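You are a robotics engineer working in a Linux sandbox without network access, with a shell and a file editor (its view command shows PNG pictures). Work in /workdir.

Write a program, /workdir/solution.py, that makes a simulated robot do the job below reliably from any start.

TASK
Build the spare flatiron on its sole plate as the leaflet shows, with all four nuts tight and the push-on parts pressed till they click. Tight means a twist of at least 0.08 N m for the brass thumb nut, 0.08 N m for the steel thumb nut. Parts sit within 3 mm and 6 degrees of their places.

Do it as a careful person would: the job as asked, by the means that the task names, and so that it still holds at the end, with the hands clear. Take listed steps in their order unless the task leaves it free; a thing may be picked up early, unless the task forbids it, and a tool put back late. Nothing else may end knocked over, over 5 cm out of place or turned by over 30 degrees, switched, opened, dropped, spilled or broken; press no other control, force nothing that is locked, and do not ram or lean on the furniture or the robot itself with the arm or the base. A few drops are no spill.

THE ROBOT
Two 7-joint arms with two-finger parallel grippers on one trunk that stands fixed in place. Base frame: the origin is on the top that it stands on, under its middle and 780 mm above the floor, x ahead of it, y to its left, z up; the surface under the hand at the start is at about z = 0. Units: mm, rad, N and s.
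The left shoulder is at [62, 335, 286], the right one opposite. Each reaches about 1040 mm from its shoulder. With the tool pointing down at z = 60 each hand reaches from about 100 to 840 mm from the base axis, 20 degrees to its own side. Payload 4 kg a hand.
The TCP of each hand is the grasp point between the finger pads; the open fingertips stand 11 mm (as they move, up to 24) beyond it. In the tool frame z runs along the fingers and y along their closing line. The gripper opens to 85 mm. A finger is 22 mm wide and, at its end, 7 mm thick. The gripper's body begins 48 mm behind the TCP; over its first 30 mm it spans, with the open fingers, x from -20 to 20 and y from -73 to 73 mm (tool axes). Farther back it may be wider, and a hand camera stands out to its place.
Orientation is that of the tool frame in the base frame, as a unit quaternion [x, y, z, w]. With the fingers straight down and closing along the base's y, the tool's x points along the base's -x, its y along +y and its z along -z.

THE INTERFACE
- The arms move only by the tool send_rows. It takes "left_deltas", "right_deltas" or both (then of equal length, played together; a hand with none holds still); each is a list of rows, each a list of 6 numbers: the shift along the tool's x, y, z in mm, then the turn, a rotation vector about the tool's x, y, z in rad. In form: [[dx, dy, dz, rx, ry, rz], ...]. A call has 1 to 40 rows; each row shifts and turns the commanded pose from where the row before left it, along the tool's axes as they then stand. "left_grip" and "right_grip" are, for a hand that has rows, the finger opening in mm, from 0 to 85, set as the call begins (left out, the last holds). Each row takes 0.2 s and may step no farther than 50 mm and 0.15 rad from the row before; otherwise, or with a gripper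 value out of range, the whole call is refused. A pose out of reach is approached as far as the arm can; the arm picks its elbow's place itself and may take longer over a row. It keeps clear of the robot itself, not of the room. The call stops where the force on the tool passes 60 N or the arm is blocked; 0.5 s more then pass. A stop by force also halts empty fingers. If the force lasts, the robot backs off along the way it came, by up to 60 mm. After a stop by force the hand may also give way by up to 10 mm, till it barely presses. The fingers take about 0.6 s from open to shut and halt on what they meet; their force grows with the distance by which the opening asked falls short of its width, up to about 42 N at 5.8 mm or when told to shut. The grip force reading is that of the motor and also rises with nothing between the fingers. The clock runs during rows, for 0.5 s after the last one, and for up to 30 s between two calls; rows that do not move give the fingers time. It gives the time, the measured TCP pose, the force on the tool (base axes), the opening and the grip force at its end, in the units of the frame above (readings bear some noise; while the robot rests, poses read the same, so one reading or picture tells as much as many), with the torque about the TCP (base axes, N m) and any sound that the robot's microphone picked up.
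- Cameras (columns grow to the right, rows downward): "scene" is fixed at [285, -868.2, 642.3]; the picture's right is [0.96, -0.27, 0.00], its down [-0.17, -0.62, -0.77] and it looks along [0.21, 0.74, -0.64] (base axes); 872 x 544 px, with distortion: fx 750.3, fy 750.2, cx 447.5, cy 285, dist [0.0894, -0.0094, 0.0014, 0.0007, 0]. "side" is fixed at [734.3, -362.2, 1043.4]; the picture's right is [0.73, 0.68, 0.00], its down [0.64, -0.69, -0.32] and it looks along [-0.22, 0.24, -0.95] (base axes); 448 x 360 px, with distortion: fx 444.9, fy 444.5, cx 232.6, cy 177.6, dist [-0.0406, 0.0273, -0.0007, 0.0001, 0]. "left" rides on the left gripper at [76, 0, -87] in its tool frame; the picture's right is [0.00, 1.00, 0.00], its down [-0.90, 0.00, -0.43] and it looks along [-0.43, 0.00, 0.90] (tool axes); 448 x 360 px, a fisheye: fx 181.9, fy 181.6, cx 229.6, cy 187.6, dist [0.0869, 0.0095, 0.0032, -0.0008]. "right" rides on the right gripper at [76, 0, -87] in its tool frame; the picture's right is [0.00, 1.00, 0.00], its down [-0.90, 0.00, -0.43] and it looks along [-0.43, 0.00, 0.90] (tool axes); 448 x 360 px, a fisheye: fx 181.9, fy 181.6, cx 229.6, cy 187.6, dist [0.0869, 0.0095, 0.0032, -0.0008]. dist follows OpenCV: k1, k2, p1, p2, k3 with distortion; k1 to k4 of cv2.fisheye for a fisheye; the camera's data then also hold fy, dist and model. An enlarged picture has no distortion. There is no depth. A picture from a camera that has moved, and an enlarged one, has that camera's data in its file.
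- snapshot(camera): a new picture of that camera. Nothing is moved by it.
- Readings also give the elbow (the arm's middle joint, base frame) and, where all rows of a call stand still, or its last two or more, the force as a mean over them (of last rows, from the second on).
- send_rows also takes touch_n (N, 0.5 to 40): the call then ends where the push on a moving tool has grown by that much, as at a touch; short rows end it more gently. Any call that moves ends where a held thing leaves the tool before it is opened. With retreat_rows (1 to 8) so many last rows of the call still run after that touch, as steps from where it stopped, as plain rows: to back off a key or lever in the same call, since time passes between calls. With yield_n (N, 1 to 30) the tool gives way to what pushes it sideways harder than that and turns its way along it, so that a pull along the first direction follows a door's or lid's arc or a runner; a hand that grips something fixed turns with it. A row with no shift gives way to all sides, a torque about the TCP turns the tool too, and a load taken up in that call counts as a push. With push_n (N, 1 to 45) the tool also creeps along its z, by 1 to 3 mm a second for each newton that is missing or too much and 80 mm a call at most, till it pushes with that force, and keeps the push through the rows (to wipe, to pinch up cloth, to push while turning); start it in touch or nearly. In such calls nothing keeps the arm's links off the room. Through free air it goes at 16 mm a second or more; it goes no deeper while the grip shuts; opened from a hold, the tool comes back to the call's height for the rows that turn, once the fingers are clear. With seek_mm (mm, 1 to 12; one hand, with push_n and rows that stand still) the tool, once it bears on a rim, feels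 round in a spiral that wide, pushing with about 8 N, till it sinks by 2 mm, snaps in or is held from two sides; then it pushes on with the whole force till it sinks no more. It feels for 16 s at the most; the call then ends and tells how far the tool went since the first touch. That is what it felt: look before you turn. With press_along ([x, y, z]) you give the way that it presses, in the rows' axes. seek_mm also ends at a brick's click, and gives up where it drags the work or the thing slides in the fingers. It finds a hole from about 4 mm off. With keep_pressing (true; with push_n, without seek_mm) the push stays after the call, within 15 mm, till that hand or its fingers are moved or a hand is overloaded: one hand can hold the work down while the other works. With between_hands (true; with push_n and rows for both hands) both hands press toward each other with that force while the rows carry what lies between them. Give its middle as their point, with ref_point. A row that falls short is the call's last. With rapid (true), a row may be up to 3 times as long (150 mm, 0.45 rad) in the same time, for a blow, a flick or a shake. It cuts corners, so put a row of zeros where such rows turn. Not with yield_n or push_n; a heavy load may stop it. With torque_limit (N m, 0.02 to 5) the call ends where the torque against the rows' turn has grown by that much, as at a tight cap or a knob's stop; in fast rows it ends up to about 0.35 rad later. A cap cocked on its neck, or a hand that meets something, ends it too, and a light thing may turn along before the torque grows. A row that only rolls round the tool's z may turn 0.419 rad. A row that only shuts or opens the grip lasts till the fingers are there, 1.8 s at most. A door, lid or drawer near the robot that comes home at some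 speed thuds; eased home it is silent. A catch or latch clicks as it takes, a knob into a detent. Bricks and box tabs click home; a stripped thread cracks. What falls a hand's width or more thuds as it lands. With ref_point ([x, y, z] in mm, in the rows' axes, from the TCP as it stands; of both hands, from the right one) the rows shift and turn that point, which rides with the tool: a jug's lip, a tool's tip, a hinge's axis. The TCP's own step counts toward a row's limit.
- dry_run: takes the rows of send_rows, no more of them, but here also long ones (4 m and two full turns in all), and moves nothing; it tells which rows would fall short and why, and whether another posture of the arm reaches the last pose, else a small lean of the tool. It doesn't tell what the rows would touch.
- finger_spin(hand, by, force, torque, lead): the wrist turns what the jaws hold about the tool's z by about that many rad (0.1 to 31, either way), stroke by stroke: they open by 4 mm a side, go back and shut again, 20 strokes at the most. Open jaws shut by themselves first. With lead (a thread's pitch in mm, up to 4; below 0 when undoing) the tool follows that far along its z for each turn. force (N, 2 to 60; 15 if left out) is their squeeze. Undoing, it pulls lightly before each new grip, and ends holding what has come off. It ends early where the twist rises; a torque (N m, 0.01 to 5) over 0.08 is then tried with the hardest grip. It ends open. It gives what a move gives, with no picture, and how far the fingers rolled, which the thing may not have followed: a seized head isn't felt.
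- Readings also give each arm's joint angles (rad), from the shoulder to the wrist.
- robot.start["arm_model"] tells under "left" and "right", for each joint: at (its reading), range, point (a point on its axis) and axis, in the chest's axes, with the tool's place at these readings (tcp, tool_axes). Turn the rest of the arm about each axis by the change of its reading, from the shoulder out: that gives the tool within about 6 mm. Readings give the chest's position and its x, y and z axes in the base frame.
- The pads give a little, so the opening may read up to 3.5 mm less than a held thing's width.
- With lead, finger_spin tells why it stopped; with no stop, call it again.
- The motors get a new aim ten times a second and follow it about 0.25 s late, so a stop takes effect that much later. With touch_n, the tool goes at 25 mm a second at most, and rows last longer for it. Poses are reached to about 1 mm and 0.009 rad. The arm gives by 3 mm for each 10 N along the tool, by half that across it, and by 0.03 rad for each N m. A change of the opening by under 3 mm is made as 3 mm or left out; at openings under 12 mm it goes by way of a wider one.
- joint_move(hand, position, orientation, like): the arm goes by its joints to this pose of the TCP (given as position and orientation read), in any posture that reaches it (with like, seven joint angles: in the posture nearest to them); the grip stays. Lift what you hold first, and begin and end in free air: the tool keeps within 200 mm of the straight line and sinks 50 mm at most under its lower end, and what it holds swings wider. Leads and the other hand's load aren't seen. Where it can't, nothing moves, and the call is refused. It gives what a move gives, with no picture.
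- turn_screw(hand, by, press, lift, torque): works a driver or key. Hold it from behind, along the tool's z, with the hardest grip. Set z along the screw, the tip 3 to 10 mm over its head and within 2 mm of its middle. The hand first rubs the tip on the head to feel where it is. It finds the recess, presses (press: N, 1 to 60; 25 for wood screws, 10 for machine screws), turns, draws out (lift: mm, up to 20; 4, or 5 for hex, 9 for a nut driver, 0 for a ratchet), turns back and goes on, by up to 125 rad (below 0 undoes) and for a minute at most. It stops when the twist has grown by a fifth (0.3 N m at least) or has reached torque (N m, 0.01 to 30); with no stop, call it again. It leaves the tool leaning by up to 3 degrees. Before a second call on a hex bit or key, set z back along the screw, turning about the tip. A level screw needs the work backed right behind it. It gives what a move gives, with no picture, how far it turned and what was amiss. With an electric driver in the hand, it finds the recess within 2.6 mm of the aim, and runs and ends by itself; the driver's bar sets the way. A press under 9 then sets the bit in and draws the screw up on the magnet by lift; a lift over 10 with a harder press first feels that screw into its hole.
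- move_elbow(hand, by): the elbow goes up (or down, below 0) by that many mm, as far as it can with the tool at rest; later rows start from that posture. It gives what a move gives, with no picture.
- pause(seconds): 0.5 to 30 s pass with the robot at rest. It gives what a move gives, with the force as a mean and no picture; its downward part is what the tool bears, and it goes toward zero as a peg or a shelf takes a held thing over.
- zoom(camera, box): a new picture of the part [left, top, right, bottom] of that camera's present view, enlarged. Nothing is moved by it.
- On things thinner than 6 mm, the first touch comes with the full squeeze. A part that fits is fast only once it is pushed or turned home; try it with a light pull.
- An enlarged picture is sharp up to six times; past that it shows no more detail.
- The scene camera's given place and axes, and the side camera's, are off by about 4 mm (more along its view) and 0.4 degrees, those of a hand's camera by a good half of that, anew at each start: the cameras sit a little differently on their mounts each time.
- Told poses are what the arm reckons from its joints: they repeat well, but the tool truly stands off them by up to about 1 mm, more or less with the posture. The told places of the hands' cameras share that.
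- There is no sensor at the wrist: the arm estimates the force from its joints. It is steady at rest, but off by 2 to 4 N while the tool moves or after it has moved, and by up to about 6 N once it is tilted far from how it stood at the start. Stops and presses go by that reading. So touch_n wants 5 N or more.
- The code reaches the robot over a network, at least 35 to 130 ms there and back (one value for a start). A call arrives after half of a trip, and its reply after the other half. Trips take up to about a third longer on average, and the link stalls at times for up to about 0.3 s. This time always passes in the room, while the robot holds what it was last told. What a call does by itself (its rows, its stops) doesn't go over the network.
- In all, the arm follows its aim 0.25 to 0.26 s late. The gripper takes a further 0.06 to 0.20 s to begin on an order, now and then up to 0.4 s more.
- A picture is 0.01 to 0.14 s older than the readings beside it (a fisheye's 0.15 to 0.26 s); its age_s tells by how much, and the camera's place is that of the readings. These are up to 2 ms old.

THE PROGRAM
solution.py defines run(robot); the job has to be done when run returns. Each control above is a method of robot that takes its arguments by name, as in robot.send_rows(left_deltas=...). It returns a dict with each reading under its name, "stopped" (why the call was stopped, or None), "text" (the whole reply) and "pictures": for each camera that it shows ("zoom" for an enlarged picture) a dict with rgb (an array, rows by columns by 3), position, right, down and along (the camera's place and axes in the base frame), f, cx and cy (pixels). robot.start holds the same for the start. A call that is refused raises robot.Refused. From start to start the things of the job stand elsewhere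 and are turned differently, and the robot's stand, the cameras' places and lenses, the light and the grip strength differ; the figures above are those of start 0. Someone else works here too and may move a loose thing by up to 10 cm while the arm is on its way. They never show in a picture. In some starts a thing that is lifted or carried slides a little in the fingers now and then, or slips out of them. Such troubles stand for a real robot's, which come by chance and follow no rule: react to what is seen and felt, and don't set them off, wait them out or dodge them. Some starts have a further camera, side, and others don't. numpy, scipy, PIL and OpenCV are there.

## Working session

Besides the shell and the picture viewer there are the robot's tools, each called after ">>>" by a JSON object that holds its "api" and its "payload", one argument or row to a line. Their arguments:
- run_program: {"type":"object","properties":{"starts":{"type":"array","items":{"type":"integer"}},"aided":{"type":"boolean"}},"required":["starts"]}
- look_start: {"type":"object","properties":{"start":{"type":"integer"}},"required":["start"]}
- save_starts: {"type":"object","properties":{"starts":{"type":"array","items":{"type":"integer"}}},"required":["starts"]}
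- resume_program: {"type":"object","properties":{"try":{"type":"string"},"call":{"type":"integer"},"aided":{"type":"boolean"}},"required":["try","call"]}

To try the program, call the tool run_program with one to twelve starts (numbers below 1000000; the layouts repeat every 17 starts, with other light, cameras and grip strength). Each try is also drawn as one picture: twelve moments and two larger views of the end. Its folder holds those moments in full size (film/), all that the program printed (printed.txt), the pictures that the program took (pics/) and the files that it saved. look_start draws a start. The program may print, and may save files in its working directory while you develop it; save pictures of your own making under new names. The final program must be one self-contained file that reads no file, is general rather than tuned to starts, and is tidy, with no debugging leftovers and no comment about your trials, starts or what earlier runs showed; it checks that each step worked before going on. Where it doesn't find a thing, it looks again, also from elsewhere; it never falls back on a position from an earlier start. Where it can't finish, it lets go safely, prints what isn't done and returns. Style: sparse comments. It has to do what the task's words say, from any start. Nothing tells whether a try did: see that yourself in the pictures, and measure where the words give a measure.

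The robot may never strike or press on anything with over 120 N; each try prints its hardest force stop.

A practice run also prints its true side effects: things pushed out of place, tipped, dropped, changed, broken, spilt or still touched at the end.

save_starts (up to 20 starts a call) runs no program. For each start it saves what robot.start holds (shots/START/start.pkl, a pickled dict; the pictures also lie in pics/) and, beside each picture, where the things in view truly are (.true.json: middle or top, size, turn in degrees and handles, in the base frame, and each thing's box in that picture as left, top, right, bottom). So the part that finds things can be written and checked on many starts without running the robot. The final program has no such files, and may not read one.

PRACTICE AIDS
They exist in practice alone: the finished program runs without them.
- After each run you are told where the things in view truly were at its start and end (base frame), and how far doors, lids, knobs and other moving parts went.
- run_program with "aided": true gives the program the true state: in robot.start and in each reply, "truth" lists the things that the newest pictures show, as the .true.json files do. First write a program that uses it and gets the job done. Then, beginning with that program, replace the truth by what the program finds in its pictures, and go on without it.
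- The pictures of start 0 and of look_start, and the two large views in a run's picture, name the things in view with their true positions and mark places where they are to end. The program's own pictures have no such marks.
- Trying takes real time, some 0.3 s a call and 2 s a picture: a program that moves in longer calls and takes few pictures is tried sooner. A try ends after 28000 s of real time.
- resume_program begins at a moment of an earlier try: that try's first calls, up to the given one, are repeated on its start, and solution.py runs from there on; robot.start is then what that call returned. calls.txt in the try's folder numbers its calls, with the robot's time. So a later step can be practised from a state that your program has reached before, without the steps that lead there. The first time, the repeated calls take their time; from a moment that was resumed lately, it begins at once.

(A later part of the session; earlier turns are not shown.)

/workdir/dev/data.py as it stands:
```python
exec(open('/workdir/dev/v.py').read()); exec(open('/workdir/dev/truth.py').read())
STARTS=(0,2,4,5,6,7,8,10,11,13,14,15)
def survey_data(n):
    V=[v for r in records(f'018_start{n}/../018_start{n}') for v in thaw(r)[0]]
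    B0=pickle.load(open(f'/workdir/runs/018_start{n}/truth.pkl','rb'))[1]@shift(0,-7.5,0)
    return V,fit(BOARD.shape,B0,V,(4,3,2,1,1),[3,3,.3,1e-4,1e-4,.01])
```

```bash
cd /workdir; cat src/e_plan.py src/g_scout.py
```

```text
PITCHES = rad(np.array([0, 12, -12, 23, -23, 33, -33, 39, -39, 45, -45, 51, -51, 56, -56]))
HEADINGS = rad(np.arange(0, 360, 15))
SLACK, GAP = 10, 1.0


def lifted(T, height):
    return moved(T, (0, 0, height))


def backed(T, distance):
    return T @ shift(0, 0, -distance)


def between(A, B, long_way, step):
    """Poses from A to B with the hand's lean and heading changing evenly."""
    leans = [swing(-Z, T[:3, 2]) for T in (A, B)]
    a, b = (heading(S.T @ T[:3, 0]) for S, T in zip(leans, (A, B)))
    d = wrap(b - a)
    d -= long_way * np.copysign(2 * np.pi, d)
    u, v = map(rotvec, leans)
    n = int(max(np.linalg.norm((B - A)[:3, 3]) / step, (abs(d) + np.linalg.norm(v - u)) / 0.135)) + 1
    return np.array([pose(turn(u + t * (v - u)) @ downward(a + t * d), (A + t * (B - A))[:3, 3])
                     for t in np.linspace(0, 1, n + 1)])


def arch(heights):
    """The lowest concave line over these heights."""
    out, k = np.array(heights, float), np.arange(len(heights))
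    for i in k:
        for j in k[i + 2:]:
            out[i:j] = np.maximum(out[i:j], np.interp(k[i:j], [i, j], [heights[i], heights[j]]))
    return out


class Grasp:
    def __init__(self, body, hold, T, merit):
        self.body, self.hold, self.merit = body, hold, merit
        self.inner = inv(body.pose) @ T
        self.opening = min(hold.width + SLACK, 85)
        self.arm = self.goal = None

    @property
    def spin(self):
        """The turn about a round part's axis that makes like grasps on it the same."""
        if self.body.kind.turns:
            return np.eye(4)
        way = self.inner[:3, 2]
        return pose(turn(Z, -heading(way if np.hypot(*way[:2]) > 0.02 else self.inner[:3, 1])))

    @property
    def pose(self):
        return self.body.pose @ self.inner

    @property
    def sink(self):
        """How far the fingertips reach below the part's base."""
        ends = [(x, y * self.hold.width / 2, tip(self.hold.width)) for x in (PAD_HALF, -PAD_HALF) for y in (1, -1)]
        return -carry(self.inner, ends)[:, 2].min()


class World:
    """The board, all that is known to stand on or round it, and the ways between."""

    def __init__(self, arms, T):
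        self.arms, self.board, self.bodies, self.shunned = arms, Body(BOARD, T), [], []
        hx, hy = BOARD_HALF + [5, 10]
        behind = Shape(500).loft([ring(oblong(260, 150, 1, 1) + [0, hy + 175], -9),
                                  ring(oblong(260, 90, 1, 1) + [0, hy + 235], 310)])
        behind.prism(oblong(150, hy + 200, 1, 1) + [hx + 220, 200], -9, 110)
        behind.prism(oblong(200, 150, 1, 1) + [hx - 50, hy + 220], -9, 110)
        self.behind = Body(Kind('surroundings', behind, []), T)
        post = Kind('arm base', Shape(500).lathe([(58, 0), (58, 340)], n=12), [])
        self.posts = [Body(post, shift(*arm.shoulder[:2], 0)) for arm in arms]

    @property
    def floors(self):
        """The heights of the table, the board and the rests on it."""
        return self.board.pose[2, 3] + np.array([-BOARD_THICKNESS, 0, SOLE_THICKNESS])

    def floor(self, points, margin=1.2):
        local = carry(inv(self.board.pose), points)
        top = self.board.pose[2, 3]
        return np.where((np.abs(local[..., :2]) < BOARD_HALF + margin).all(-1), top, top - BOARD_THICKNESS)

    def clearance(self, poses, balls, skip=(), cap=8.0, bodies=None):
        """For each pose, how far the balls that ride with it stay from everything."""
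        points = carry_all(poses, balls[:, :3]) if balls.ndim == 2 else balls[..., :3]
        radii = np.broadcast_to(balls[..., 3], points.shape[:2])
        gaps = np.full(radii.shape, float(cap))
        for body in [self.board, self.behind, *self.posts, *self.bodies] if bodies is None else bodies:
            if body in skip:
                continue
            if body is self.board:
                gaps = np.minimum(gaps, points[..., 2] - radii - body.pose[2, 3] + BOARD_THICKNESS)
            corners = carry(body.pose, body.shape.corners)
            near = points[..., 2] - radii < corners[:, 2].max() + cap
            for k in (0, 1):
                near &= (points[..., k] + radii > corners[:, k].min() - cap) & (points[..., k] - radii < corners[:, k].max() + cap)
            if near.any():
                gaps[near] = np.minimum(gaps[near], body.shape.distance(carry(inv(body.pose), points[near])) - radii[near])
        return gaps.min(1)

    def postures(self, arm, poses):
        """The best joint angles for each pose, and their merit (below 0: none will do)."""
        q, room, elbow, wrist = arm.solve(poses)
        merit = np.minimum(room, 0.55) + 0.45 - 0.22 * np.abs(np.tile(SWIVELS, 2)) - 0.12 * (q[..., 5] < 0)
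        merit -= np.maximum(0, 0.3 - np.abs(q[..., 5]))
        good = room > 0.09
        links = [wrist[good] + t * (elbow - wrist)[good] for t in (0.2, 0.45, 0.7, 1)] + [(elbow[good] + arm.shoulder) / 2]
        balls = np.concatenate([np.stack(links, 1), np.full((good.sum(), 5, 1), 65.0)], -1)
        good[good] = (self.clearance(None, balls, bodies=[self.behind]) > 0) & (balls[..., 2].min(1) > 170)
        merit = np.where(good, np.maximum(merit, 0.01), -1)
        i, k = np.arange(len(poses)), merit.argmax(1)
        return q[i, k], merit[i, k], elbow[i, k]

    def route(self, arm, goal, balls, skip, step):
        """Paths from the hand to the goal, as low as is safe, the likelier first."""
        options = []
        for long_way in (0, 1):
            path = between(arm.aim, goal, long_way, step)
            room = arm.solve(path, SWIVELS[3:6])[1]
            room = room[:, :3] if arm.reading('joint angles')[5] > 0 else room[:, 3:]
            q7 = arm.solve(path, [0.0])[0][:, 0, 6]
            jumps = np.abs(np.diff(q7)).max() > 2
            options.append((jumps + (room.max(1).min() < 0.05) + 0.5 * long_way, path))
        for _, path in sorted(options, key=lambda o: o[0]):
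            raises = np.r_[0:100:10, 100:260:25]
            grid = np.array([lifted(T, h) for T in path for h in raises])
            low = (carry_all(grid, balls[:, :3])[..., 2] - balls[:, 3]).min(1) < self.floors[1] + 26
            tight = (low | (self.clearance(grid, balls, skip, 15) < 14)).reshape(len(path), -1)
            need = np.where(tight, np.r_[raises[1:], raises[-1]], 0).max(1)
            need = np.maximum(need, np.maximum(np.r_[need[1:], 0], np.r_[0, need[:-1]]))
            over = [lifted(T, h) for T, h in zip(path, arch(need))]
            yield over[:1] * (2 if need[0] else 0) + over[1:] + ([over[-1], goal] if need[-1] else [])

    def grasps(self, body, wanted, shallow):
        """Ways to pinch the body; wanted(hold, way) picks by the way the hand points, in the part's axes."""
        R, found = body.pose[:3, :3], []
        for hold in body.kind.holds:
            if hold.line is None:
                level = unit(np.cross(Z, R[:, 2])) if body.tilt > 0.05 else unit(np.cross(R[:, 2], X))
                lines = [turn(R[:, 2], a) @ level for a in HEADINGS]
            else:
                lines = [R @ hold.line, -R @ hold.line]
            for line in lines:
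                if abs(line[2]) > 0.55:
                    continue
                down = unit(line * line[2] - Z)
                ways = [turn(line, a) @ down for a in PITCHES]
                if abs(line @ R[:, 2]) < 0.01 and body.tilt < 0.7:
                    ways = [-R[:, 2]] + [w for w in ways if angle(w, -R[:, 2]) > 0.05]
                for way in ways:
                    if wanted(hold, way @ R):
                        found += self.pad_places(body, hold, np.c_[np.cross(line, way), line, way], shallow)
        return found

    def pad_places(self, body, hold, R, shallow):
        """For a hand turned to R, the best depth at each offset along the pads' width."""
        middle = carry(body.pose, hold.middle)
        x, _, z = ((carry(body.pose, hold.patch) - middle) @ R).T
        s, e = np.meshgrid(np.arange(-12, 12.1, 2), np.arange(-2, 14.1, 0.5), indexing='ij')
        inside = (np.abs(x - s[..., None]) < PAD_HALF - 0.4) & (z < e[..., None] - 0.2)
        n = np.maximum(inside.sum(-1), 1)
        mx, mz = inside @ x / n, inside @ z / n
        cover = np.sqrt(12 * np.maximum(inside @ (x * x + z * z) / n - mx * mx - mz * mz, 0))
        bite = np.minimum(e - mz, PAD_HALF - np.abs(mx - s))
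        ends = [(a, side * (hold.width / 2 + b), 0) for a in (-PAD_HALF, 0, PAD_HALF) for side in (1, -1)
                for b in (0, SLACK / 2, SLACK / 2 + PAD_THICK)]
        ends = middle + (np.stack([s, 0 * s, e], -1)[..., None, :] + ends) @ R.T
        sink = -carry(inv(body.pose), ends)[..., 2].min(-1)
        good = (ends[..., 2] - self.floor(ends) > GAP).all(-1) & (cover > 3.5) & (bite > 1.1)
        merit = np.minimum(cover, 16) / 4 + np.minimum(bite, 5) / 1.5 - np.abs(s) / 15 - e / 50
        merit = np.where(good, merit - shallow * np.maximum(sink + GAP, 0), -99)
        return [Grasp(body, hold, pose(R, middle + R @ [s[i, j], 0, e[i, j] - tip(hold.width)]), merit[i, j])
                for i, j in enumerate(merit.argmax(1)) if merit[i, j] > 0]

    def rate(self, arm, poses, grasp, skip=(), lift=0.0):
        """The merit of standing at each pose with the fingers parted (-99: not possible)."""
        merit = self.postures(arm, poses)[1]
        good = merit > 0
        above = np.array([lifted(T, lift) if lift else backed(T, 45) for T in poses[good]]).reshape(-1, 4, 4)
        merit[good] = np.minimum(merit[good], self.postures(arm, above)[1])
        good = merit > 0
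        balls = gripper_balls(grasp.opening, grasp.hold.width)
        free = np.zeros(len(poses))
        ground = self.clearance(poses[good], balls, bodies=[self.board])
        body = self.clearance(poses[good], balls[balls[:, 3] > 5], bodies=[self.board]) - 2
        free[good] = np.min([self.clearance(poses[good], balls, [self.board, *skip], 5), body, np.where(ground > 0.5, 5, 0)], 0)
        return np.where(good & (free > 0.6), 4 * merit + 2 * np.sqrt(np.maximum(free, 0)), -99)

    def best_goal(self, arm, grasp, goals, lift):
        """The merit of the best pose among goals(grasp), and that pose."""
        places, bonus = goals(grasp)
        merits = self.rate(arm, places @ grasp.inner, grasp, [grasp.body], lift) + bonus
        return merits.max(), places[merits.argmax()]

    def choose(self, grasps, goals, active, lift):
        """The best of the grasps, with an arm and a goal; goals(grasp) gives poses of the part and their bonus."""
        options = []
        for arm in self.arms:
            for hold in dict.fromkeys(g.hold for g in grasps):
                same = [g for g in grasps if g.hold is hold]
                poses = np.array([g.pose for g in same])
                for g, T, merit in zip(same, poses, self.rate(arm, poses, same[0])):
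                    if merit > 0:
                        ease = (arm is active) * (1.2 - 0.35 * apart(arm.aim, T)[1]) - 1.2 * angle(T[:3, 2], -Z)
                        ease += 2.5 * (arm is self.arms[0])
                        ease -= 3 * sum(a is arm and apart(F, T)[0] < 25 and apart(F, T)[1] < 0.5 for a, F in self.shunned)
                        options.append((g.merit + merit + ease, arm, g))
        best, seen = (-50, None), {}
        for merit, arm, g in sorted(options, key=lambda o: -o[0]):
            if merit + 8.5 < best[0] or len(seen) > 200:
                break
            key = arm.side, ((g.spin @ g.inner).round(2) + 0.0).tobytes()
            if key not in seen:
                worth, goal = self.best_goal(arm, g, goals, lift)
                seen[key] = worth, goal @ inv(g.spin)
            if merit + seen[key][0] > best[0]:
                best = merit + seen[key][0], (g, arm, seen[key][1] @ g.spin)
        if best[1] is None:
            return None
        g, g.arm, g.goal = best[1]
        return g


class Mover:
    """Takes the hands about, one at a time; held is the grasp in the active one."""

    def __init__(self, rig, world):
        self.rig, self.world, self.active, self.held = rig, world, None, None

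    def park(self, arm):
        side = np.sign(arm.shoulder[1])
        T = pose(downward(side * 0.4), arm.shoulder + [300, side * 130, 45])
        if apart(arm.aim, T)[0] > 20:
            self.travel(arm, T)

    def take_over(self, arm):
        if arm is not self.active:
            for other in self.rig.arms:
                if other is not arm:
                    self.park(other)
            self.active = arm

    def travel(self, arm, goal, grip=None, still=0):
        """Takes the hand to the goal, over whatever lies between."""
        width = max(arm.width, grip or 0)
        balls, skip = gripper_balls(5 * round(width / 5), 5 * round(min(arm.width, grip or 85) / 5)), []
        if self.held:
            body = self.held.body
            load = np.c_[carry(inv(self.held.inner), body.kind.balls[:, :3]), np.ones(len(body.kind.balls))]
            balls, skip = np.vstack([balls, load]), [body]
        if grip is not None and abs(grip - arm.width) > 3:
            raised = np.array([lifted(arm.aim, h) for h in range(0, 150, 10)])
            k = np.argmax(self.world.clearance(raised, balls) > 4)
            if k:
                self.go(arm, raised[k], step=20)
        self.mind_elbow(arm)
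        posture = self.world.postures(arm, goal[None])[0][0]
        change = np.abs(posture - arm.reading('joint angles'))
        if abs(posture[1]) < 0.3:
            change[:3] *= 0.4
        step = 24 if self.held else 45
        if self.held or change.max() < 1.0:
            for path in self.world.route(arm, goal, balls, skip, step):
                if arm.can_follow(path):
                    return self.go(arm, *path, grip=grip, step=step, still=still)
        height = 60 + max(carry(b.pose, b.shape.corners)[:, 2].max() for b in self.world.bodies if b not in skip)
        start, end = (lifted(T, max(0, height - (carry(T, balls[:, :3])[:, 2] - balls[:, 3]).min())) for T in (arm.aim, goal))
        if start[2, 3] > arm.aim[2, 3] or grip is not None:
            self.go(arm, start, grip=grip, step=step)
        if not arm.swing_to(end, posture):
            raise Trouble('the arm found no way')
        self.go(arm, goal, step=step, still=still)

    def mind_elbow(self, arm):
        arm.raise_elbow(self.world.postures(arm, arm.aim[None])[2][0, 2])

    def holding(self):
        return self.held is not None and self.active.width > self.held.hold.width - 5

    def go(self, arm, *poses, **options):
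        reply = arm.move(*poses, **options)
        if self.held and not self.holding():
            raise Trouble('the part left the fingers')
        if reply['stopped'] or apart(arm.pose, poses[-1])[0] > 6:
            raise Trouble(reply['stopped'] or 'the hand fell short')

    def vantage(self, arm, hover, offsets, balls, skip=()):
        """Of the poses at these offsets (hand's axes) from the hover, those that the hand can take."""
        poses = np.array([lifted(T, max(0, hover[2, 3] - T[2, 3])) for T in (hover @ shift(*o) for o in offsets)])
        halfway = np.array([moved(T, (hover - T)[:3, 3] / 2) for T in poses])
        free = np.minimum(*(self.world.clearance(p, balls, skip) for p in (poses, halfway)))
        return poses[(self.world.postures(arm, poses)[1] > 0) & (free > 3)]


class Scout(Mover):
    """Keeps track of the board, the iron (the fixed bodies) and the loose parts."""

    def __init__(self, rig):
        super().__init__(rig, World(rig.arms, sight_board(rig)))
        self.sole = Body(SOLE, self.world.board.pose @ SOLE_PLACE)
        self.fixed, self.leads, self.gains = [self.sole, Body(JIG, self.world.board.pose)], [], np.ones(3)
        self.world.bodies, self.surveys = list(self.fixed), 0

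    def prepare(self):
        """Calibrates each hand's camera, over the board if the fingers do not stand out where the hand is."""
        for arm in self.rig.arms:
            if not arm.calibrate():
                self.take_over(arm)
                self.travel(arm, pose(downward(0), carry(self.world.board.pose, (0, -30, 220))))
                if not arm.calibrate():
                    raise Hopeless(f'the {arm.side} camera does not show the fingers')

    @property
    def loose(self):
        return [body for body in self.world.bodies if body not in self.fixed]

    def screens(self, *but):
        return [(b.shape, b.pose, 0.3) for b in self.world.bodies if b not in but]

    def look(self, arm, point, radius):
        view = arm.look(point, radius)
        if view:
            view.gains = self.gains
        return [view] if view else []

    def stereo(self, point, radius, distance, axis=(0, 0, 0)):
        """Two enlarged pictures of the place from well apart; with an axis, from along it."""
        leans = [turn(turn(Z, a) @ X, tilt) for tilt in (0.15, 0.35, 0.55) for a in HEADINGS[::2]]
        poses = np.array([pose(L @ downward(a), point) for L in leans for a in HEADINGS[::2]]) @ shift(-20, 0, -distance)
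        rays = unit((poses @ MOUNT)[:, :3, 3] - point)
        sight = np.concatenate([point + rays[:, None] * np.arange(30, 150, 10)[:, None], np.full((len(rays), 12, 1), 12)], -1)
        worth = self.world.clearance(None, sight, cap=0) / 5 - 3 * np.arccos(rays[:, 2]) ** 2 + 6 * np.minimum(np.abs(rays @ axis), 0.62)
        worth -= 99 * (self.world.clearance(poses, gripper_balls(85, 0), cap=20) < 15)
        pairs = 6 * np.minimum(np.arccos(np.clip(rays @ rays.T, -1, 1)), 0.8)
        pairs -= 0.5 * np.arccos(np.clip(poses[:, :3, 0] @ poses[:, :3, 0].T, -1, 1))
        options = []
        for arm in self.rig.arms:
            merit = self.world.postures(arm, poses)[1]
            merit = np.where(merit > 0, merit, -99) + worth
            way = np.array([0.3 * twist + distance / 500 for distance, twist in (apart(arm.aim, T) for T in poses)])
            total = pairs + merit + (merit - way)[:, None]
            options.append((total.max() + 0.6 * (arm is self.active) + 0.6 * (arm is self.rig.arms[0]), arm,
                            np.unravel_index(total.argmax(), total.shape)))
        merit, arm, pair = max(options, key=lambda o: o[0])
        if merit < -50:
            return self.stereo(point, radius, distance + 50, axis) if distance < 200 else []
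        self.take_over(arm)
        views = []
        for T in poses[list(pair)]:
            self.travel(arm, T, grip=85, still=3)
            views += self.look(arm, point, radius)
        return views

    def survey(self):
        """Looks over the board and round it; each time with other, and more, views."""
        world, views, more = self.world, [], min(self.surveys, 2)
        self.surveys += 1
        low, high = -BOARD_HALF - [70 + 50 * more, 65], BOARD_HALF + [70 + 50 * more, 20]
        for i, x in enumerate(np.linspace(low[0] + 110, high[0] - 110, 4 + more)):
            for y in np.linspace(high[1] - 110 + 25 * more, low[1] + 115 - 25 * more, 2 + (more > 0))[::(-1) ** i]:
                views += self.stereo(carry(world.board.pose, (x, y, 0)), 125, 235)
        T = fit(BOARD.shape, world.board.pose, views, (20, 14, 10, 7, 4, 3, 2, 1, 1), [20, 20, 0.3, 1e-4, 1e-4, 0.03])
        self.displace([world.board, world.behind, *self.fixed], T @ inv(world.board.pose))
        self.gains = balance(views, T)
        for view in views:
            view.gains = self.gains
        say('survey', T[:3, 3], np.degrees(heading(T[:3, 0])), support(BOARD.shape, T, views), support(SOLE.shape, self.sole.pose, views), self.gains * 255)  #dev
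        world.bodies, self.leads = list(self.fixed), []
        self.review(views, (low, high), False)

    @staticmethod
    def displace(bodies, change):
        for body in bodies:
            body.pose = change @ body.pose

    def review(self, views, region, on_top):
        """Adds what the views show of the parts that are not surely known."""
        needed = Counter(step.kind for step in LEAFLET.values())
        wanted = needed - Counter(b.kind for b in self.world.bodies if b.sure or b in self.fixed)
        found, leads = search(views, self.world, wanted.elements(), region, on_top)
        self.world.bodies += found
        self.leads += leads
        for body in found:
            body.sure = body.kind.large
        report('review', found, leads, views, self.screens(*found))  #dev
        return found

    def look_round(self, point, radius, axis=(0, 0, 0)):
        """Renews what is known to lie within the radius of the point."""
        views = self.stereo(point, radius + 15, 45 + 1.5 * radius, axis)
        if len(views) < 2:
            return views, []
        self.leads = [b for b in self.leads if np.linalg.norm(b.middle - point) > 0.4 * radius]
        for body in self.loose:
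            if np.linalg.norm(body.middle - point) < radius and len(showing(views, body, 5)) == 2:
                screens = self.screens(body)
                if not body.sure or support(body.shape, refined(body, views, screens, self.world.floors, 3), views, screens, 0.8) < 0.35:
                    self.world.bodies.remove(body)
                    self.leads += [body] * int(not body.sure and np.linalg.norm(body.middle - point) > 0.4 * radius)
        middle = carry(inv(self.world.board.pose), point)[:2]
        return views, self.review(views, (middle - radius - 10, middle + radius + 10), True)

    def examine(self, body):
        """Makes sure from close by what lies where the body was seen, and which way round."""
        if body.kind.large:
            return self.look_round(body.middle, 125)
        lying = body.kind.socket and abs(body.pose[2, 2]) < 0.7
        views, found = self.look_round(body.middle, 35, body.pose[:3, 2] * bool(lying))
        for part in found:
            wrong = upside_down(part, views) if part.kind.socket else part.kind is SPACER and part.tilt > np.pi / 2
            part.sure = wrong is not None and len(showing(views, part, part.kind.radius)) == 2 and part.score > 0.38
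            if wrong:
                part.pose = flipped(part.kind, part.pose)

    def find(self, kind):
        """A loose part of this kind, as seen from close by."""
        for renew in range(5):
            if renew == 2:
                self.look_round(carry(self.sole.pose, (0, 0, 30)), 125)
            elif renew:
                self.survey()
            for _ in range(5):
                options = [b for b in self.loose + self.leads if b.kind is kind]
                if not options:
                    break
                body = max(options, key=lambda b: (b.sure, b in self.loose, b.score))
                if body.sure:
                    return body
                self.leads = [b for b in self.leads if b is not body]
                self.examine(body)
        raise Hopeless(f'no {kind.name} is to be seen')


def sight_board(rig):
    """The board's rough pose, from all cameras; the hands draw aside if it does not show."""
    pictures = rig.robot.start['pictures']
    for _ in range(3):
        T = find_board([View(picture, told_camera(picture)) for picture in pictures.values()])
        if T is not None:
            return T
        for arm in rig.arms:
            arm.move(moved(arm.aim, (0, 60 * np.sign(arm.shoulder[1]), 40)), still=3)
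        pictures = {name: rig.call('snapshot', camera=name)['pictures'][name] for name in pictures}
    raise Hopeless('the board is not to be seen')
```

```bash
cd /workdir; cat src/f_find.py; cat dev/match.py dev/gen.py
```

```text
# Colours as they show when the board's wood shows as given here, and how far their lightness strays.
PAINTS = {'wood': (0.815, 0.66, 0.485, 0.3), 'red': (0.97, 0.32, 0.35, 0.4), 'brass': (0.69, 0.54, 0.2, 0.5),
          'yellow': (0.87, 0.72, 0.27, 0.4), 'brown': (0.55, 0.39, 0.31, 0.35), 'beige': (0.85, 0.77, 0.59, 0.35),
          'white': (0.95, 0.93, 0.85, 0.3), 'metal': (0.64, 0.62, 0.58, 0.6), 'black': (0.24, 0.24, 0.24, 0.45),
          'green': (0.28, 0.55, 0.3, 0.45), 'blue': (0.3, 0.47, 0.8, 0.45), 'orange': (0.93, 0.5, 0.18, 0.4),
          'grey': (0.48, 0.48, 0.48, 0.35)}


def tint(rgb):
    """Lightness and two measures of hue."""
    return np.log(np.asarray(rgb, np.float32) + 0.08) @ OPPONENT.T


def likeness(tints, colour):
    light, *hue = tint(PAINTS[colour][:3])
    share = np.clip(tints[..., 1:] @ hue / (np.dot(hue, hue) + 1e-6), 0.6, 1.3)
    off = np.square(tints[..., 1:] - share[..., None] * hue).sum(-1) / (0.13 + 0.1 * np.linalg.norm(hue)) ** 2
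    return 1 / (1 + off + np.square((tints[..., 0] - light) / PAINTS[colour][3]) / 2)


def balance(views, board):
    """Gains that bring the board's wood to its known colour."""
    points = carry(board, np.mgrid[-360:361:8, -150:151:8, 0:1].reshape(3, -1).T)
    seen = np.vstack([view.pick(view.rgb, view.project(points))[view.inside(view.project(points))] for view in views])
    return PAINTS['wood'][:3] / np.median(seen[woody(seen[None])[0]], 0)


def woody(rgb):
    hue, saturation, _ = cv2.split(cv2.cvtColor(rgb.astype(np.float32) / 255, cv2.COLOR_RGB2HSV))
    return (hue > 20) & (hue < 55) & (saturation > 0.25) & (saturation < 0.7)


def skin_in_sight(shape, eye):
    skin = shape.skin
    k = np.flatnonzero(np.sum(unit(eye - skin[:, :3]) * skin[:, 3:], 1) > 0.4)
    return k[~shape.blocks(skin[k, :3], eye) & (shape.colours[k] != '')]


def colour_match(shape, T, views, screens=()):
    """How like its colours the shape's skin looks, each point in the view that suits it best."""
    best = np.full(len(shape.skin), np.nan)
    for view in views:
        k = skin_in_sight(shape, carry(inv(T), view.eye))
        k = k[view.shows(carry(T, shape.skin[k, :3]), screens)]
        for colour in set(shape.colours[k]):
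            same = k[shape.colours[k] == colour]
            tints = tint(view.pick(view.rgb, view.project(carry(T, shape.skin[same, :3]))) * view.gains)
            best[same] = np.fmax(best[same], likeness(tints, colour))
    return float(np.nanmean(best)) if np.isfinite(best).any() else 0.0


@lru_cache(None)
def rests(kind):
    """The turns in which a part lies steadily on something level."""
    if kind.large and kind is not HANDLE:
        return [np.eye(3)]
    corners = kind.shape.corners - kind.shape.skin[:, :3].mean(0)
    downs = np.unique(ConvexHull(corners).equations[:, :3].round(3), axis=0)
    if kind.turns == 0:
        downs = np.c_[np.hypot(*downs[:, :2].T), 0 * downs[:, 0], downs[:, 2]]
    found = []
    for down in sorted(unit(downs), key=lambda d: (corners @ d).max()):
        R = swing(down, -Z)
        ways = (0, np.pi) if kind.turns == 0 else HEADINGS[::3]
        nearby = unit([(t * np.cos(a), t * np.sin(a), -1) for a in ways for t in (0.15, 0.3)]) @ R
        if (corners @ nearby.T).max(0).min() > (corners @ down).max() and all(angle(R[2], F[2]) > 0.4 for F in found):
            found.append(R)
    return found


def at_rest(kind, R):
    """The nearest way for the part to rest on something level."""
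    ups = [F[2] for F in rests(kind)]
    if kind.turns == 0:
        ups = [turn(Z, heading(R[2])) @ [np.hypot(*up[:2]), 0, up[2]] for up in ups]
    return swing(R @ max(ups, key=lambda up: up @ R[2]), Z) @ R


def resting(kind, R, place):
    """The pose with this turn that has the part's middle over the place and its underside on it."""
    return pose(R, np.r_[place[:2] - (R @ kind.middle)[:2], place[2] - (kind.shape.corners @ R[2]).min()])


def flipped(kind, T):
    return T @ pose(turn(X, np.pi), (0, 0, kind.size[2]))


class Stencil:
    """The level edges and the skin of a resting part as seen from above, round a point well inside its colour."""

    def __init__(self, kind, R, leaning):
        self.R, self.leaning = R, leaning
        shape, eye = kind.shape, kind.middle + 1e4 * R[2]
        k = shape.contour(eye)
        edges = shape.edges[k[np.abs(shape.edges[k, 3:6] @ R[2]) < 0.5]]
        points = edges[:, :3] @ R.T
        chosen = well_spread(points[:, :2], 36)
        k = skin_in_sight(shape, eye)
        self.colour = max(set(shape.colours[k]), key=list(shape.colours[k]).count)
        skin = shape.skin[k[shape.colours[k] == self.colour], :3] @ R.T
        inner = np.linalg.norm(skin[:, None, :2] - points[:, :2], axis=-1).min(1)
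        anchor = skin[np.argmax(np.minimum(inner, 8) - 0.05 * np.linalg.norm(skin - skin.mean(0), axis=1))]
        self.origin = np.r_[anchor[:2], (shape.corners @ R[2]).min()]
        self.height = anchor[2] - self.origin[2]
        self.points, self.skin = points[chosen] - self.origin, thinned(skin, 12) - self.origin
        self.ways = heading((edges[chosen, 3:6] @ R.T).T) + np.pi / 2
        self.span = np.linalg.norm(self.points[:, :2], axis=1).max()
        self.round = kind.turns == 0 and abs(R[2, 2]) > 0.99


@lru_cache(None)
def stencils(kind):
    found = [Stencil(kind, R, False) for R in rests(kind)]
    for flat in found[:3 if kind.turns == 0 else 1]:
        axes = (Y,) if flat.round else (Y, -Y) if kind.turns == 0 else (Y, -Y, X, -X)
        found += [Stencil(kind, turn(axis, min(0.42, 9 / kind.radius)) @ flat.R, True) for axis in axes]
    return found


class Sweep:
    """Edge directions and the least glaring colour that the views show, at each point of a grid over the board."""

    def __init__(self, views, frame, low, high, cell):
        self.frame, self.low, self.cell = frame, np.array(low, float), np.array([cell, cell, 2 * cell])
        xs, ys, zs = (np.arange(a, b, s) for a, b, s in zip(low, high, self.cell))
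        self.plane = np.stack(np.meshgrid(xs, ys, [0.0], indexing='ij'), -1)[:, :, 0]
        size = len(zs), len(xs), len(ys)
        self.edges, count = np.zeros(size + (2,), np.float32), np.zeros(size + (1,), np.float32)
        self.tints = np.full(size + (3,), 9, np.float32)
        for view in views:
            image = tint(cv2.GaussianBlur(view.rgb * view.gains, (0, 0), cell / view.grain(view.subject) / 2.7))
            for k, z in enumerate(zs):
                i, j = 8 * np.argwhere(view.shows(carry(frame, self.plane[::8, ::8] + z * Z).reshape(-1, 3))
                                       .reshape(self.plane[::8, ::8].shape[:2])).T
                if len(i) < 4:
                    continue
                box = k, slice(max(0, i.min() - 8), i.max() + 8), slice(max(0, j.min() - 8), j.max() + 8)
                uv = view.project(carry(frame, self.plane[box[1:]] + z * Z))
                tints, seen = view.pick(image, uv), view.inside(uv)[..., None]
                gx, gy = (cv2.Sobel(tints, -1, a, b, scale=1 / 8) for a, b in ((0, 1), (1, 0)))
                xx, yy, xy = (cv2.GaussianBlur(g.sum(-1), (0, 0), 0.7) for g in (gx * gx, gy * gy, gx * gy))
                self.edges[box] += seen * np.stack([xx - yy, 2 * xy], -1) / (xx + yy + 0.04 ** 2)[..., None]
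                count[box] += seen
                self.tints[box] = np.where(seen & (tints[..., :1] < self.tints[box][..., :1]), tints, self.tints[box])
        self.edges /= np.maximum(count, 1.5)
        self.strength = np.abs(self.edges).sum(-1)

    def floors(self, bodies):
        """For each cell, the layer at which the table or the bodies on it end."""
        floor = np.zeros(self.plane.shape[:2], np.uint8)
        for body in bodies:
            corners = (carry(inv(self.frame) @ body.pose, body.shape.corners) - self.low) / self.cell
            for piece in np.split(corners, body.shape.ends[:-1]):
                mask = cv2.fillConvexPoly(0 * floor, cv2.convexHull(piece[:, 1::-1].round().astype(np.int32)), 1)
                floor = np.maximum(floor, mask * np.uint8(np.clip(round(piece[:, 2].max()), 0, 255)))
        return floor

    def find(self, kind, floor, allowed):
        """The likeliest poses of such a part, resting on the floor or leaning on its steps."""
        found, paints = [], {}
        layers = np.arange(len(self.tints))
        for stencil in stencils(kind):
            if stencil.colour not in paints:
                paints[stencil.colour] = likeness(self.tints, stencil.colour).astype(np.float32)
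            paint = paints[stencil.colour]
            side = 2 * int(0.7 * stencil.span / self.cell[0]) + 1
            low, high = (grow(floor, np.ones((side, side))) for grow in (cv2.erode, cv2.dilate))
            k = layers[:, None, None]
            if stencil.leaning:
                free = (k >= low) & (k <= low + 1) & (high > low + 1)
            else:
                free = (k == floor) | (k == high)
            top = np.minimum(layers + int(round(stencil.height / self.cell[2])), layers[-1])
            busy = np.array([cv2.blur(strength, (side, side)) for strength in self.strength])
            hope = ((paint * np.minimum(busy, 0.3))[top] * free * allowed).ravel()
            n = 1 if stencil.round else int(np.pi * stencil.span / self.cell[0] / 1.2)
            cells = np.flatnonzero(hope > 0.03)
            cells = cells[np.argsort(-hope[cells])[:int(stencil.span * (3e3 if stencil.leaning else 1e4) / n)]]
            if not len(cells):
                continue
            strides, scores = np.array([paint.shape[2], 1, paint[0].size]), []
            for yaw in np.arange(n) * 2 * np.pi / n:
                edge, skin = (cells[:, None] + np.round(p @ turn(Z, -yaw) / self.cell).astype(int) @ strides
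                              for p in (stencil.points, stencil.skin))
                ways = np.c_[np.cos(2 * (stencil.ways + yaw)), np.sin(2 * (stencil.ways + yaw))].astype(np.float32)
                outline = self.edges.reshape(-1, 2).take(edge, 0, mode='clip').reshape(len(cells), -1) @ ways.ravel()
                scores.append(outline / len(ways) * (0.3 + paint.take(skin, mode='clip').mean(1)))
            scores = np.array(scores)
            places = np.transpose(np.unravel_index(cells, paint.shape))[:, [1, 2, 0]] * self.cell + self.low
            for _ in range(3):
                a, k = np.unravel_index(scores.argmax(), scores.shape)
                T = self.frame @ pose(turn(Z, a * 2 * np.pi / n), places[k]) @ pose(stencil.R, -stencil.origin)
                found.append((scores[a, k], T))
                scores[:, np.linalg.norm(places[:, :2] - places[k, :2], axis=1) < stencil.span] = -1
        return [T for score, T in sorted(found, key=lambda f: -f[0])[:10] if score > 0.2]


def overlap(a, b):
    """The share of either body's skin that lies well inside the other."""
    if np.linalg.norm(a.middle - b.middle) > a.kind.radius + b.kind.radius:
        return 0.0
    skins = [(q, carry(inv(q.pose) @ p.pose, thinned(p.shape.skin, 200)[:, :3])) for p, q in ((a, b), (b, a))]
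    same = np.linalg.norm(a.middle - b.middle) < min(a.kind.size.min(), b.kind.size.min()) * 0.6
    return max(same, *(np.mean(q.shape.distance(points) < -1.5) for q, points in skins))


def credit(body, views, screens):
    """How well the pictures bear out the body's edges and colours."""
    return support(body.shape, body.pose, views, screens, 0.8) * np.sqrt(colour_match(body.shape, body.pose, views, screens))


def showing(views, body, border):
    return [view for view in views if view.inside(view.project(body.middle), border / view.grain(body.middle))]


def upside_down(body, views):
    """Whether the socket shows at the other end than the pose has it; None if no view shows an end."""
    kind, votes = body.kind, []
    rim = Shape(0.3).mark(circle(kind.socket), 0, side=-1)
    for view in views:
        facing = unit(view.eye - body.middle) @ body.pose[:3, 2]
        T = flipped(kind, body.pose) if facing > 0 else body.pose
        if abs(facing) > 0.45 and view.shows(carry(T, rim.edges[:, :3])).mean() > 0.7:
            T = fit(kind.shape, T, [view], (1.5, 1, 0.7, 0.5), [1, 1, 1, 0.01, 0.01, 0.01])
            votes.append(facing * (support(rim, T, [view]) - 0.35))
            say('  end', kind.name, facing, support(rim, T, [view]))  #dev
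    return sum(votes) > 0 if votes else None


def refined(body, views, screens, floors, reach):
    """The pose that fits the pictures: resting level on one of the floors, unless they show the part leaning."""
    kind, lean = body.kind, min(0.2, 4 / body.kind.radius)
    reaches = [r for r in (6, 4.5, 3, 2, 1.5, 1, 0.7) if r <= reach]
    free = fit(kind.shape, body.pose, views, reaches, [3, 3, 2, lean, lean, 0.2], screens=screens)
    best = support(kind.shape, free, views, screens) - 0.06, free
    for T in (free, body.pose):
        R, middle = at_rest(kind, T[:3, :3]), carry(T, kind.middle)
        T = min((resting(kind, R, np.r_[middle[:2], z]) for z in floors), key=lambda L: abs(carry(L, kind.middle) - middle)[2])
        T = fit(kind.shape, T, views, reaches[-5:] + [0.5], [3, 3, 0.5, 1e-4, 1e-4, 0.2], screens=screens)
        best = max(best, (support(kind.shape, T, views, screens), T), key=lambda b: b[0])
    T = best[1]
    if kind.turns:
        return T
    R = swing(body.pose[:3, 2], T[:3, 2]) @ body.pose[:3, :3]
    return pose(R, carry(T, kind.middle) - R @ kind.middle)


def search(views, world, wanted, region, on_top):
    """Finds wanted kinds of part in a region of the board's frame; gives them and the runners-up."""
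    board, found, leads, wanted, sweeps = world.board, [], [], list(wanted), {}
    for cell, height, bar in ((3, 90, 0.38), (1.5, 45, 0.5), (1.5, 45, 0.33)):
        kinds = [kind for kind in dict.fromkeys(wanted) if kind.large == (cell == 3)]
        if not kinds:
            continue
        others = world.bodies + found
        if cell not in sweeps:
            height += on_top * max(carry(inv(board.pose) @ b.pose, b.shape.corners)[:, 2].max() for b in others)
            sweeps = {cell: Sweep(views, board.pose, (*region[0], -BOARD_THICKNESS), (*region[1], height), cell)}
        sweep = sweeps[cell]
        floor = sweep.floors([board] + others)
        allowed = on_top or cell == 3 or sweep.floors(others) == 0
        screens, options = [(b.shape, b.pose, -1) for b in others], []
        for kind in kinds:
            for T in sweep.find(kind, floor, allowed):
                near, lean = showing(views, Body(kind, T), -kind.radius / 2), min(0.2, 3 / kind.radius)
                body = Body(kind, fit(kind.shape, T, near, (2 * cell, 3, 2, 1.5, 1, 1), [3, 3, 2, lean, lean, 0.2], screens=screens))
                body.score = credit(body, near, screens)
                options.append((body, near))
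        for body, near in sorted(options, key=lambda o: -o[0].score):
            if body.score > bar and body.kind in wanted and all(overlap(body, b) < 0.1 for b in world.bodies + found):
                wanted.remove(body.kind)
                body.pose = refined(body, near, screens, world.floors, 2)
                found.append(body)
            elif body.score > 0.24:
                rivals = others + [b for b in found + leads if b.kind is body.kind or b.score > 0.55]
                leads += [body] * all(overlap(body, b) < 0.1 for b in rivals)
        search.options = getattr(search, 'options', []) + [(b.score, b) for b, _ in options]  #dev
    return found, leads


def find_board(views):
    """The board's rough pose: the oblong of wood that has the sole plate in its place."""
    cell, half, corner = 4, 108, np.array([-400, -1000, BOARD_THICKNESS])
    grid = corner + cell * np.stack(np.mgrid[:450, :500, :1], -1)[:, :, 0]
    votes, count = np.zeros(grid.shape[:2], np.float32), 0
    for view in views:
        uv = view.project(grid)
        seen = view.inside(uv) & ((grid - view.eye) @ view.camera[:3, 2] > 0)
        votes += seen * (2 * woody(view.pick(view.rgb, uv)) - 1)
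        count += seen
    votes /= np.maximum(count, 1)
    best = -np.inf, None
    for yaw in rad(np.arange(0, 360, 1.5)):
        R, pattern = turn(Z, yaw), np.zeros((2 * half + 1,) * 2, np.float32)
        for line, weight in ((oblong(*BOARD_HALF + 20, 1), -1), (oblong(*BOARD_HALF, 1), 1), (SOLE_LINE + SOLE_PLACE[:2, 3], -3)):
            cv2.fillConvexPoly(pattern, (line @ R[1::-1, :2].T / cell + half).round().astype(np.int32), weight)
        _, score, _, (j, i) = cv2.minMaxLoc(cv2.matchTemplate(votes, pattern, cv2.TM_CCORR))
        best = max(best, (score / np.prod(2 * BOARD_HALF / cell), pose(R, grid[i + half, j + half])), key=lambda b: b[0])
    say('board', best[0], best[1][:3, 3], np.degrees(heading(best[1][:3, 0])))  #dev
    return best[1] if best[0] > 0.15 else None
def turned_over(kind, place, views, heights):
    """The few poses, of all in which such a part can rest near the place, whose edges best meet the pictures'."""
    step, span = 0.9 + kind.radius / 25, 4 + 0.45 * kind.radius
    shifts = np.array([(x, y, z - heights[0]) for x in np.arange(-span, span, step) for y in np.arange(-span, span, step)
                       for z in heights if np.hypot(x, y) < span])
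    found = []
    for R in rests(kind):
        n = 1 if kind.turns == 0 and abs(R[2, 2]) > 0.99 else int(8 + 1.3 * kind.radius)
        for yaw in np.arange(n) * 2 * np.pi / n:
            T, score = resting(kind, turn(Z, yaw) @ R, np.r_[place[:2], heights[0]]), 0
            for view in views:
                e = kind.shape.edges[thinned(kind.shape.contour(carry(inv(T), view.eye)), 48)]
                points = carry(T, e[:, :3])
                double = view.across(points, e[:, 3:6] @ T[:3, :3].T)[1]
                uv = view.project(points) + (view.project(place + shifts) - view.project(place))[:, None]
                t = view.pick(view.tensor(0.45 * step / view.grain(place)), uv)
                score += np.mean(np.maximum(np.sum(t[..., :2] * double, -1), 0) / (t[..., 2] + 0.04 ** 2), 1)
            found.append((score.max(), moved(T, shifts[score.argmax()])))
    return [T for _, T in sorted(found, key=lambda f: -f[0])[:8]]
"""gen.py RUN...: candidate poses for every review record -> /workdir/data/RUN.pkl"""
exec(open('/workdir/dev/data.py').read()); exec(open('/workdir/dev/match.py').read())
import os; os.makedirs('/workdir/data',exist_ok=True)
NAMES={id(o):n for n,o in globals().items() if isinstance(o,Kind)}
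SMALL=[k for k in dict.fromkeys(s.kind for s in LEAFLET.values()) if not k.large]
for run in sys.argv[1:]:
    out=[]; t0=time.time()
    for i,r in enumerate(records(run)):
        if r['tag']!='review': continue
        V,bodies,_=thaw(r); jig=[T for n,T,m in r['screens'] if n=='JIG'][0]
        W=World([],jig); others=[Body(globals()[n],T) for n,T,m in r['screens'] if n in('JIG','SOLE') or globals()[n].large or np.linalg.norm((inv(jig@SOLE_PLACE)@T)[1,3])<25 and abs((inv(jig@SOLE_PLACE)@T)[0,3])<90]+[Body(k,T) for k,T in bodies if k.large]
        if len(V)>2: lo,hi=np.array([-440,-225]),np.array([440,180]); top=3; mode='survey'
        else:
            m=carry(inv(jig),V[0].subject)[:2]; wide=np.linalg.norm(V[0].eye-V[0].subject)>250; rr=135 if wide else 45; lo,hi=m-rr,m+rr; top=2 if wide else 1; mode='wide' if wide else 'close'
        sw=Sweep(V,jig,(*lo,-9),(*hi,45),1.5); fl=sw.floors([W.board]+others); allowed=sw.floors(others)==0
        screens=[(b.shape,b.pose,-1) for b in others]
        for kind in SMALL:
            lean=min(.2,4/kind.radius); c=[]
            for T in sw.find(kind,fl,allowed):
                near=showing(V,Body(kind,T),-kind.radius/2)[:4]
                b=Body(kind,fit(kind.shape,T,near,(3,3,2,1.5,1,1),[3,3,2,lean,lean,.2],screens=screens)); b.score=credit(b,near,screens); c.append((b,near))
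            c.sort(key=lambda o:-o[0].score); places=[]
            for b,near in c:
                if b.score>.2 and len(places)<top and all(np.linalg.norm(b.middle-p)>kind.radius for p in places):
                    p=b.middle; places.append(p)
                    hs=sorted({float(W.floor(p+d)) for d in np.c_[circle(kind.radius,8),np.zeros(8)]}); hs+=[np.mean(hs)]*(len(hs)-1)
                    Ts=[fit(kind.shape,T,near,(3,2,1.5,1,1),[3,3,2,lean,lean,.2],screens=screens) for T in turned_over(kind,p,near,hs)]
                    out.append(dict(run=run,rec=i,mode=mode,kind=NAMES[id(kind)],views=[V.index(v) for v in near],first=b.score,
                                    poses=[x.pose for x,_ in c if np.linalg.norm(x.middle-p)<kind.radius]+Ts,others=[(NAMES[id(b.kind)],b.pose) for b in others],jig=jig))
        pickle.dump(out,open(f'/workdir/data/{run}.pkl','wb'))
    print(run,len(out),time.time()-t0,flush=True)
```

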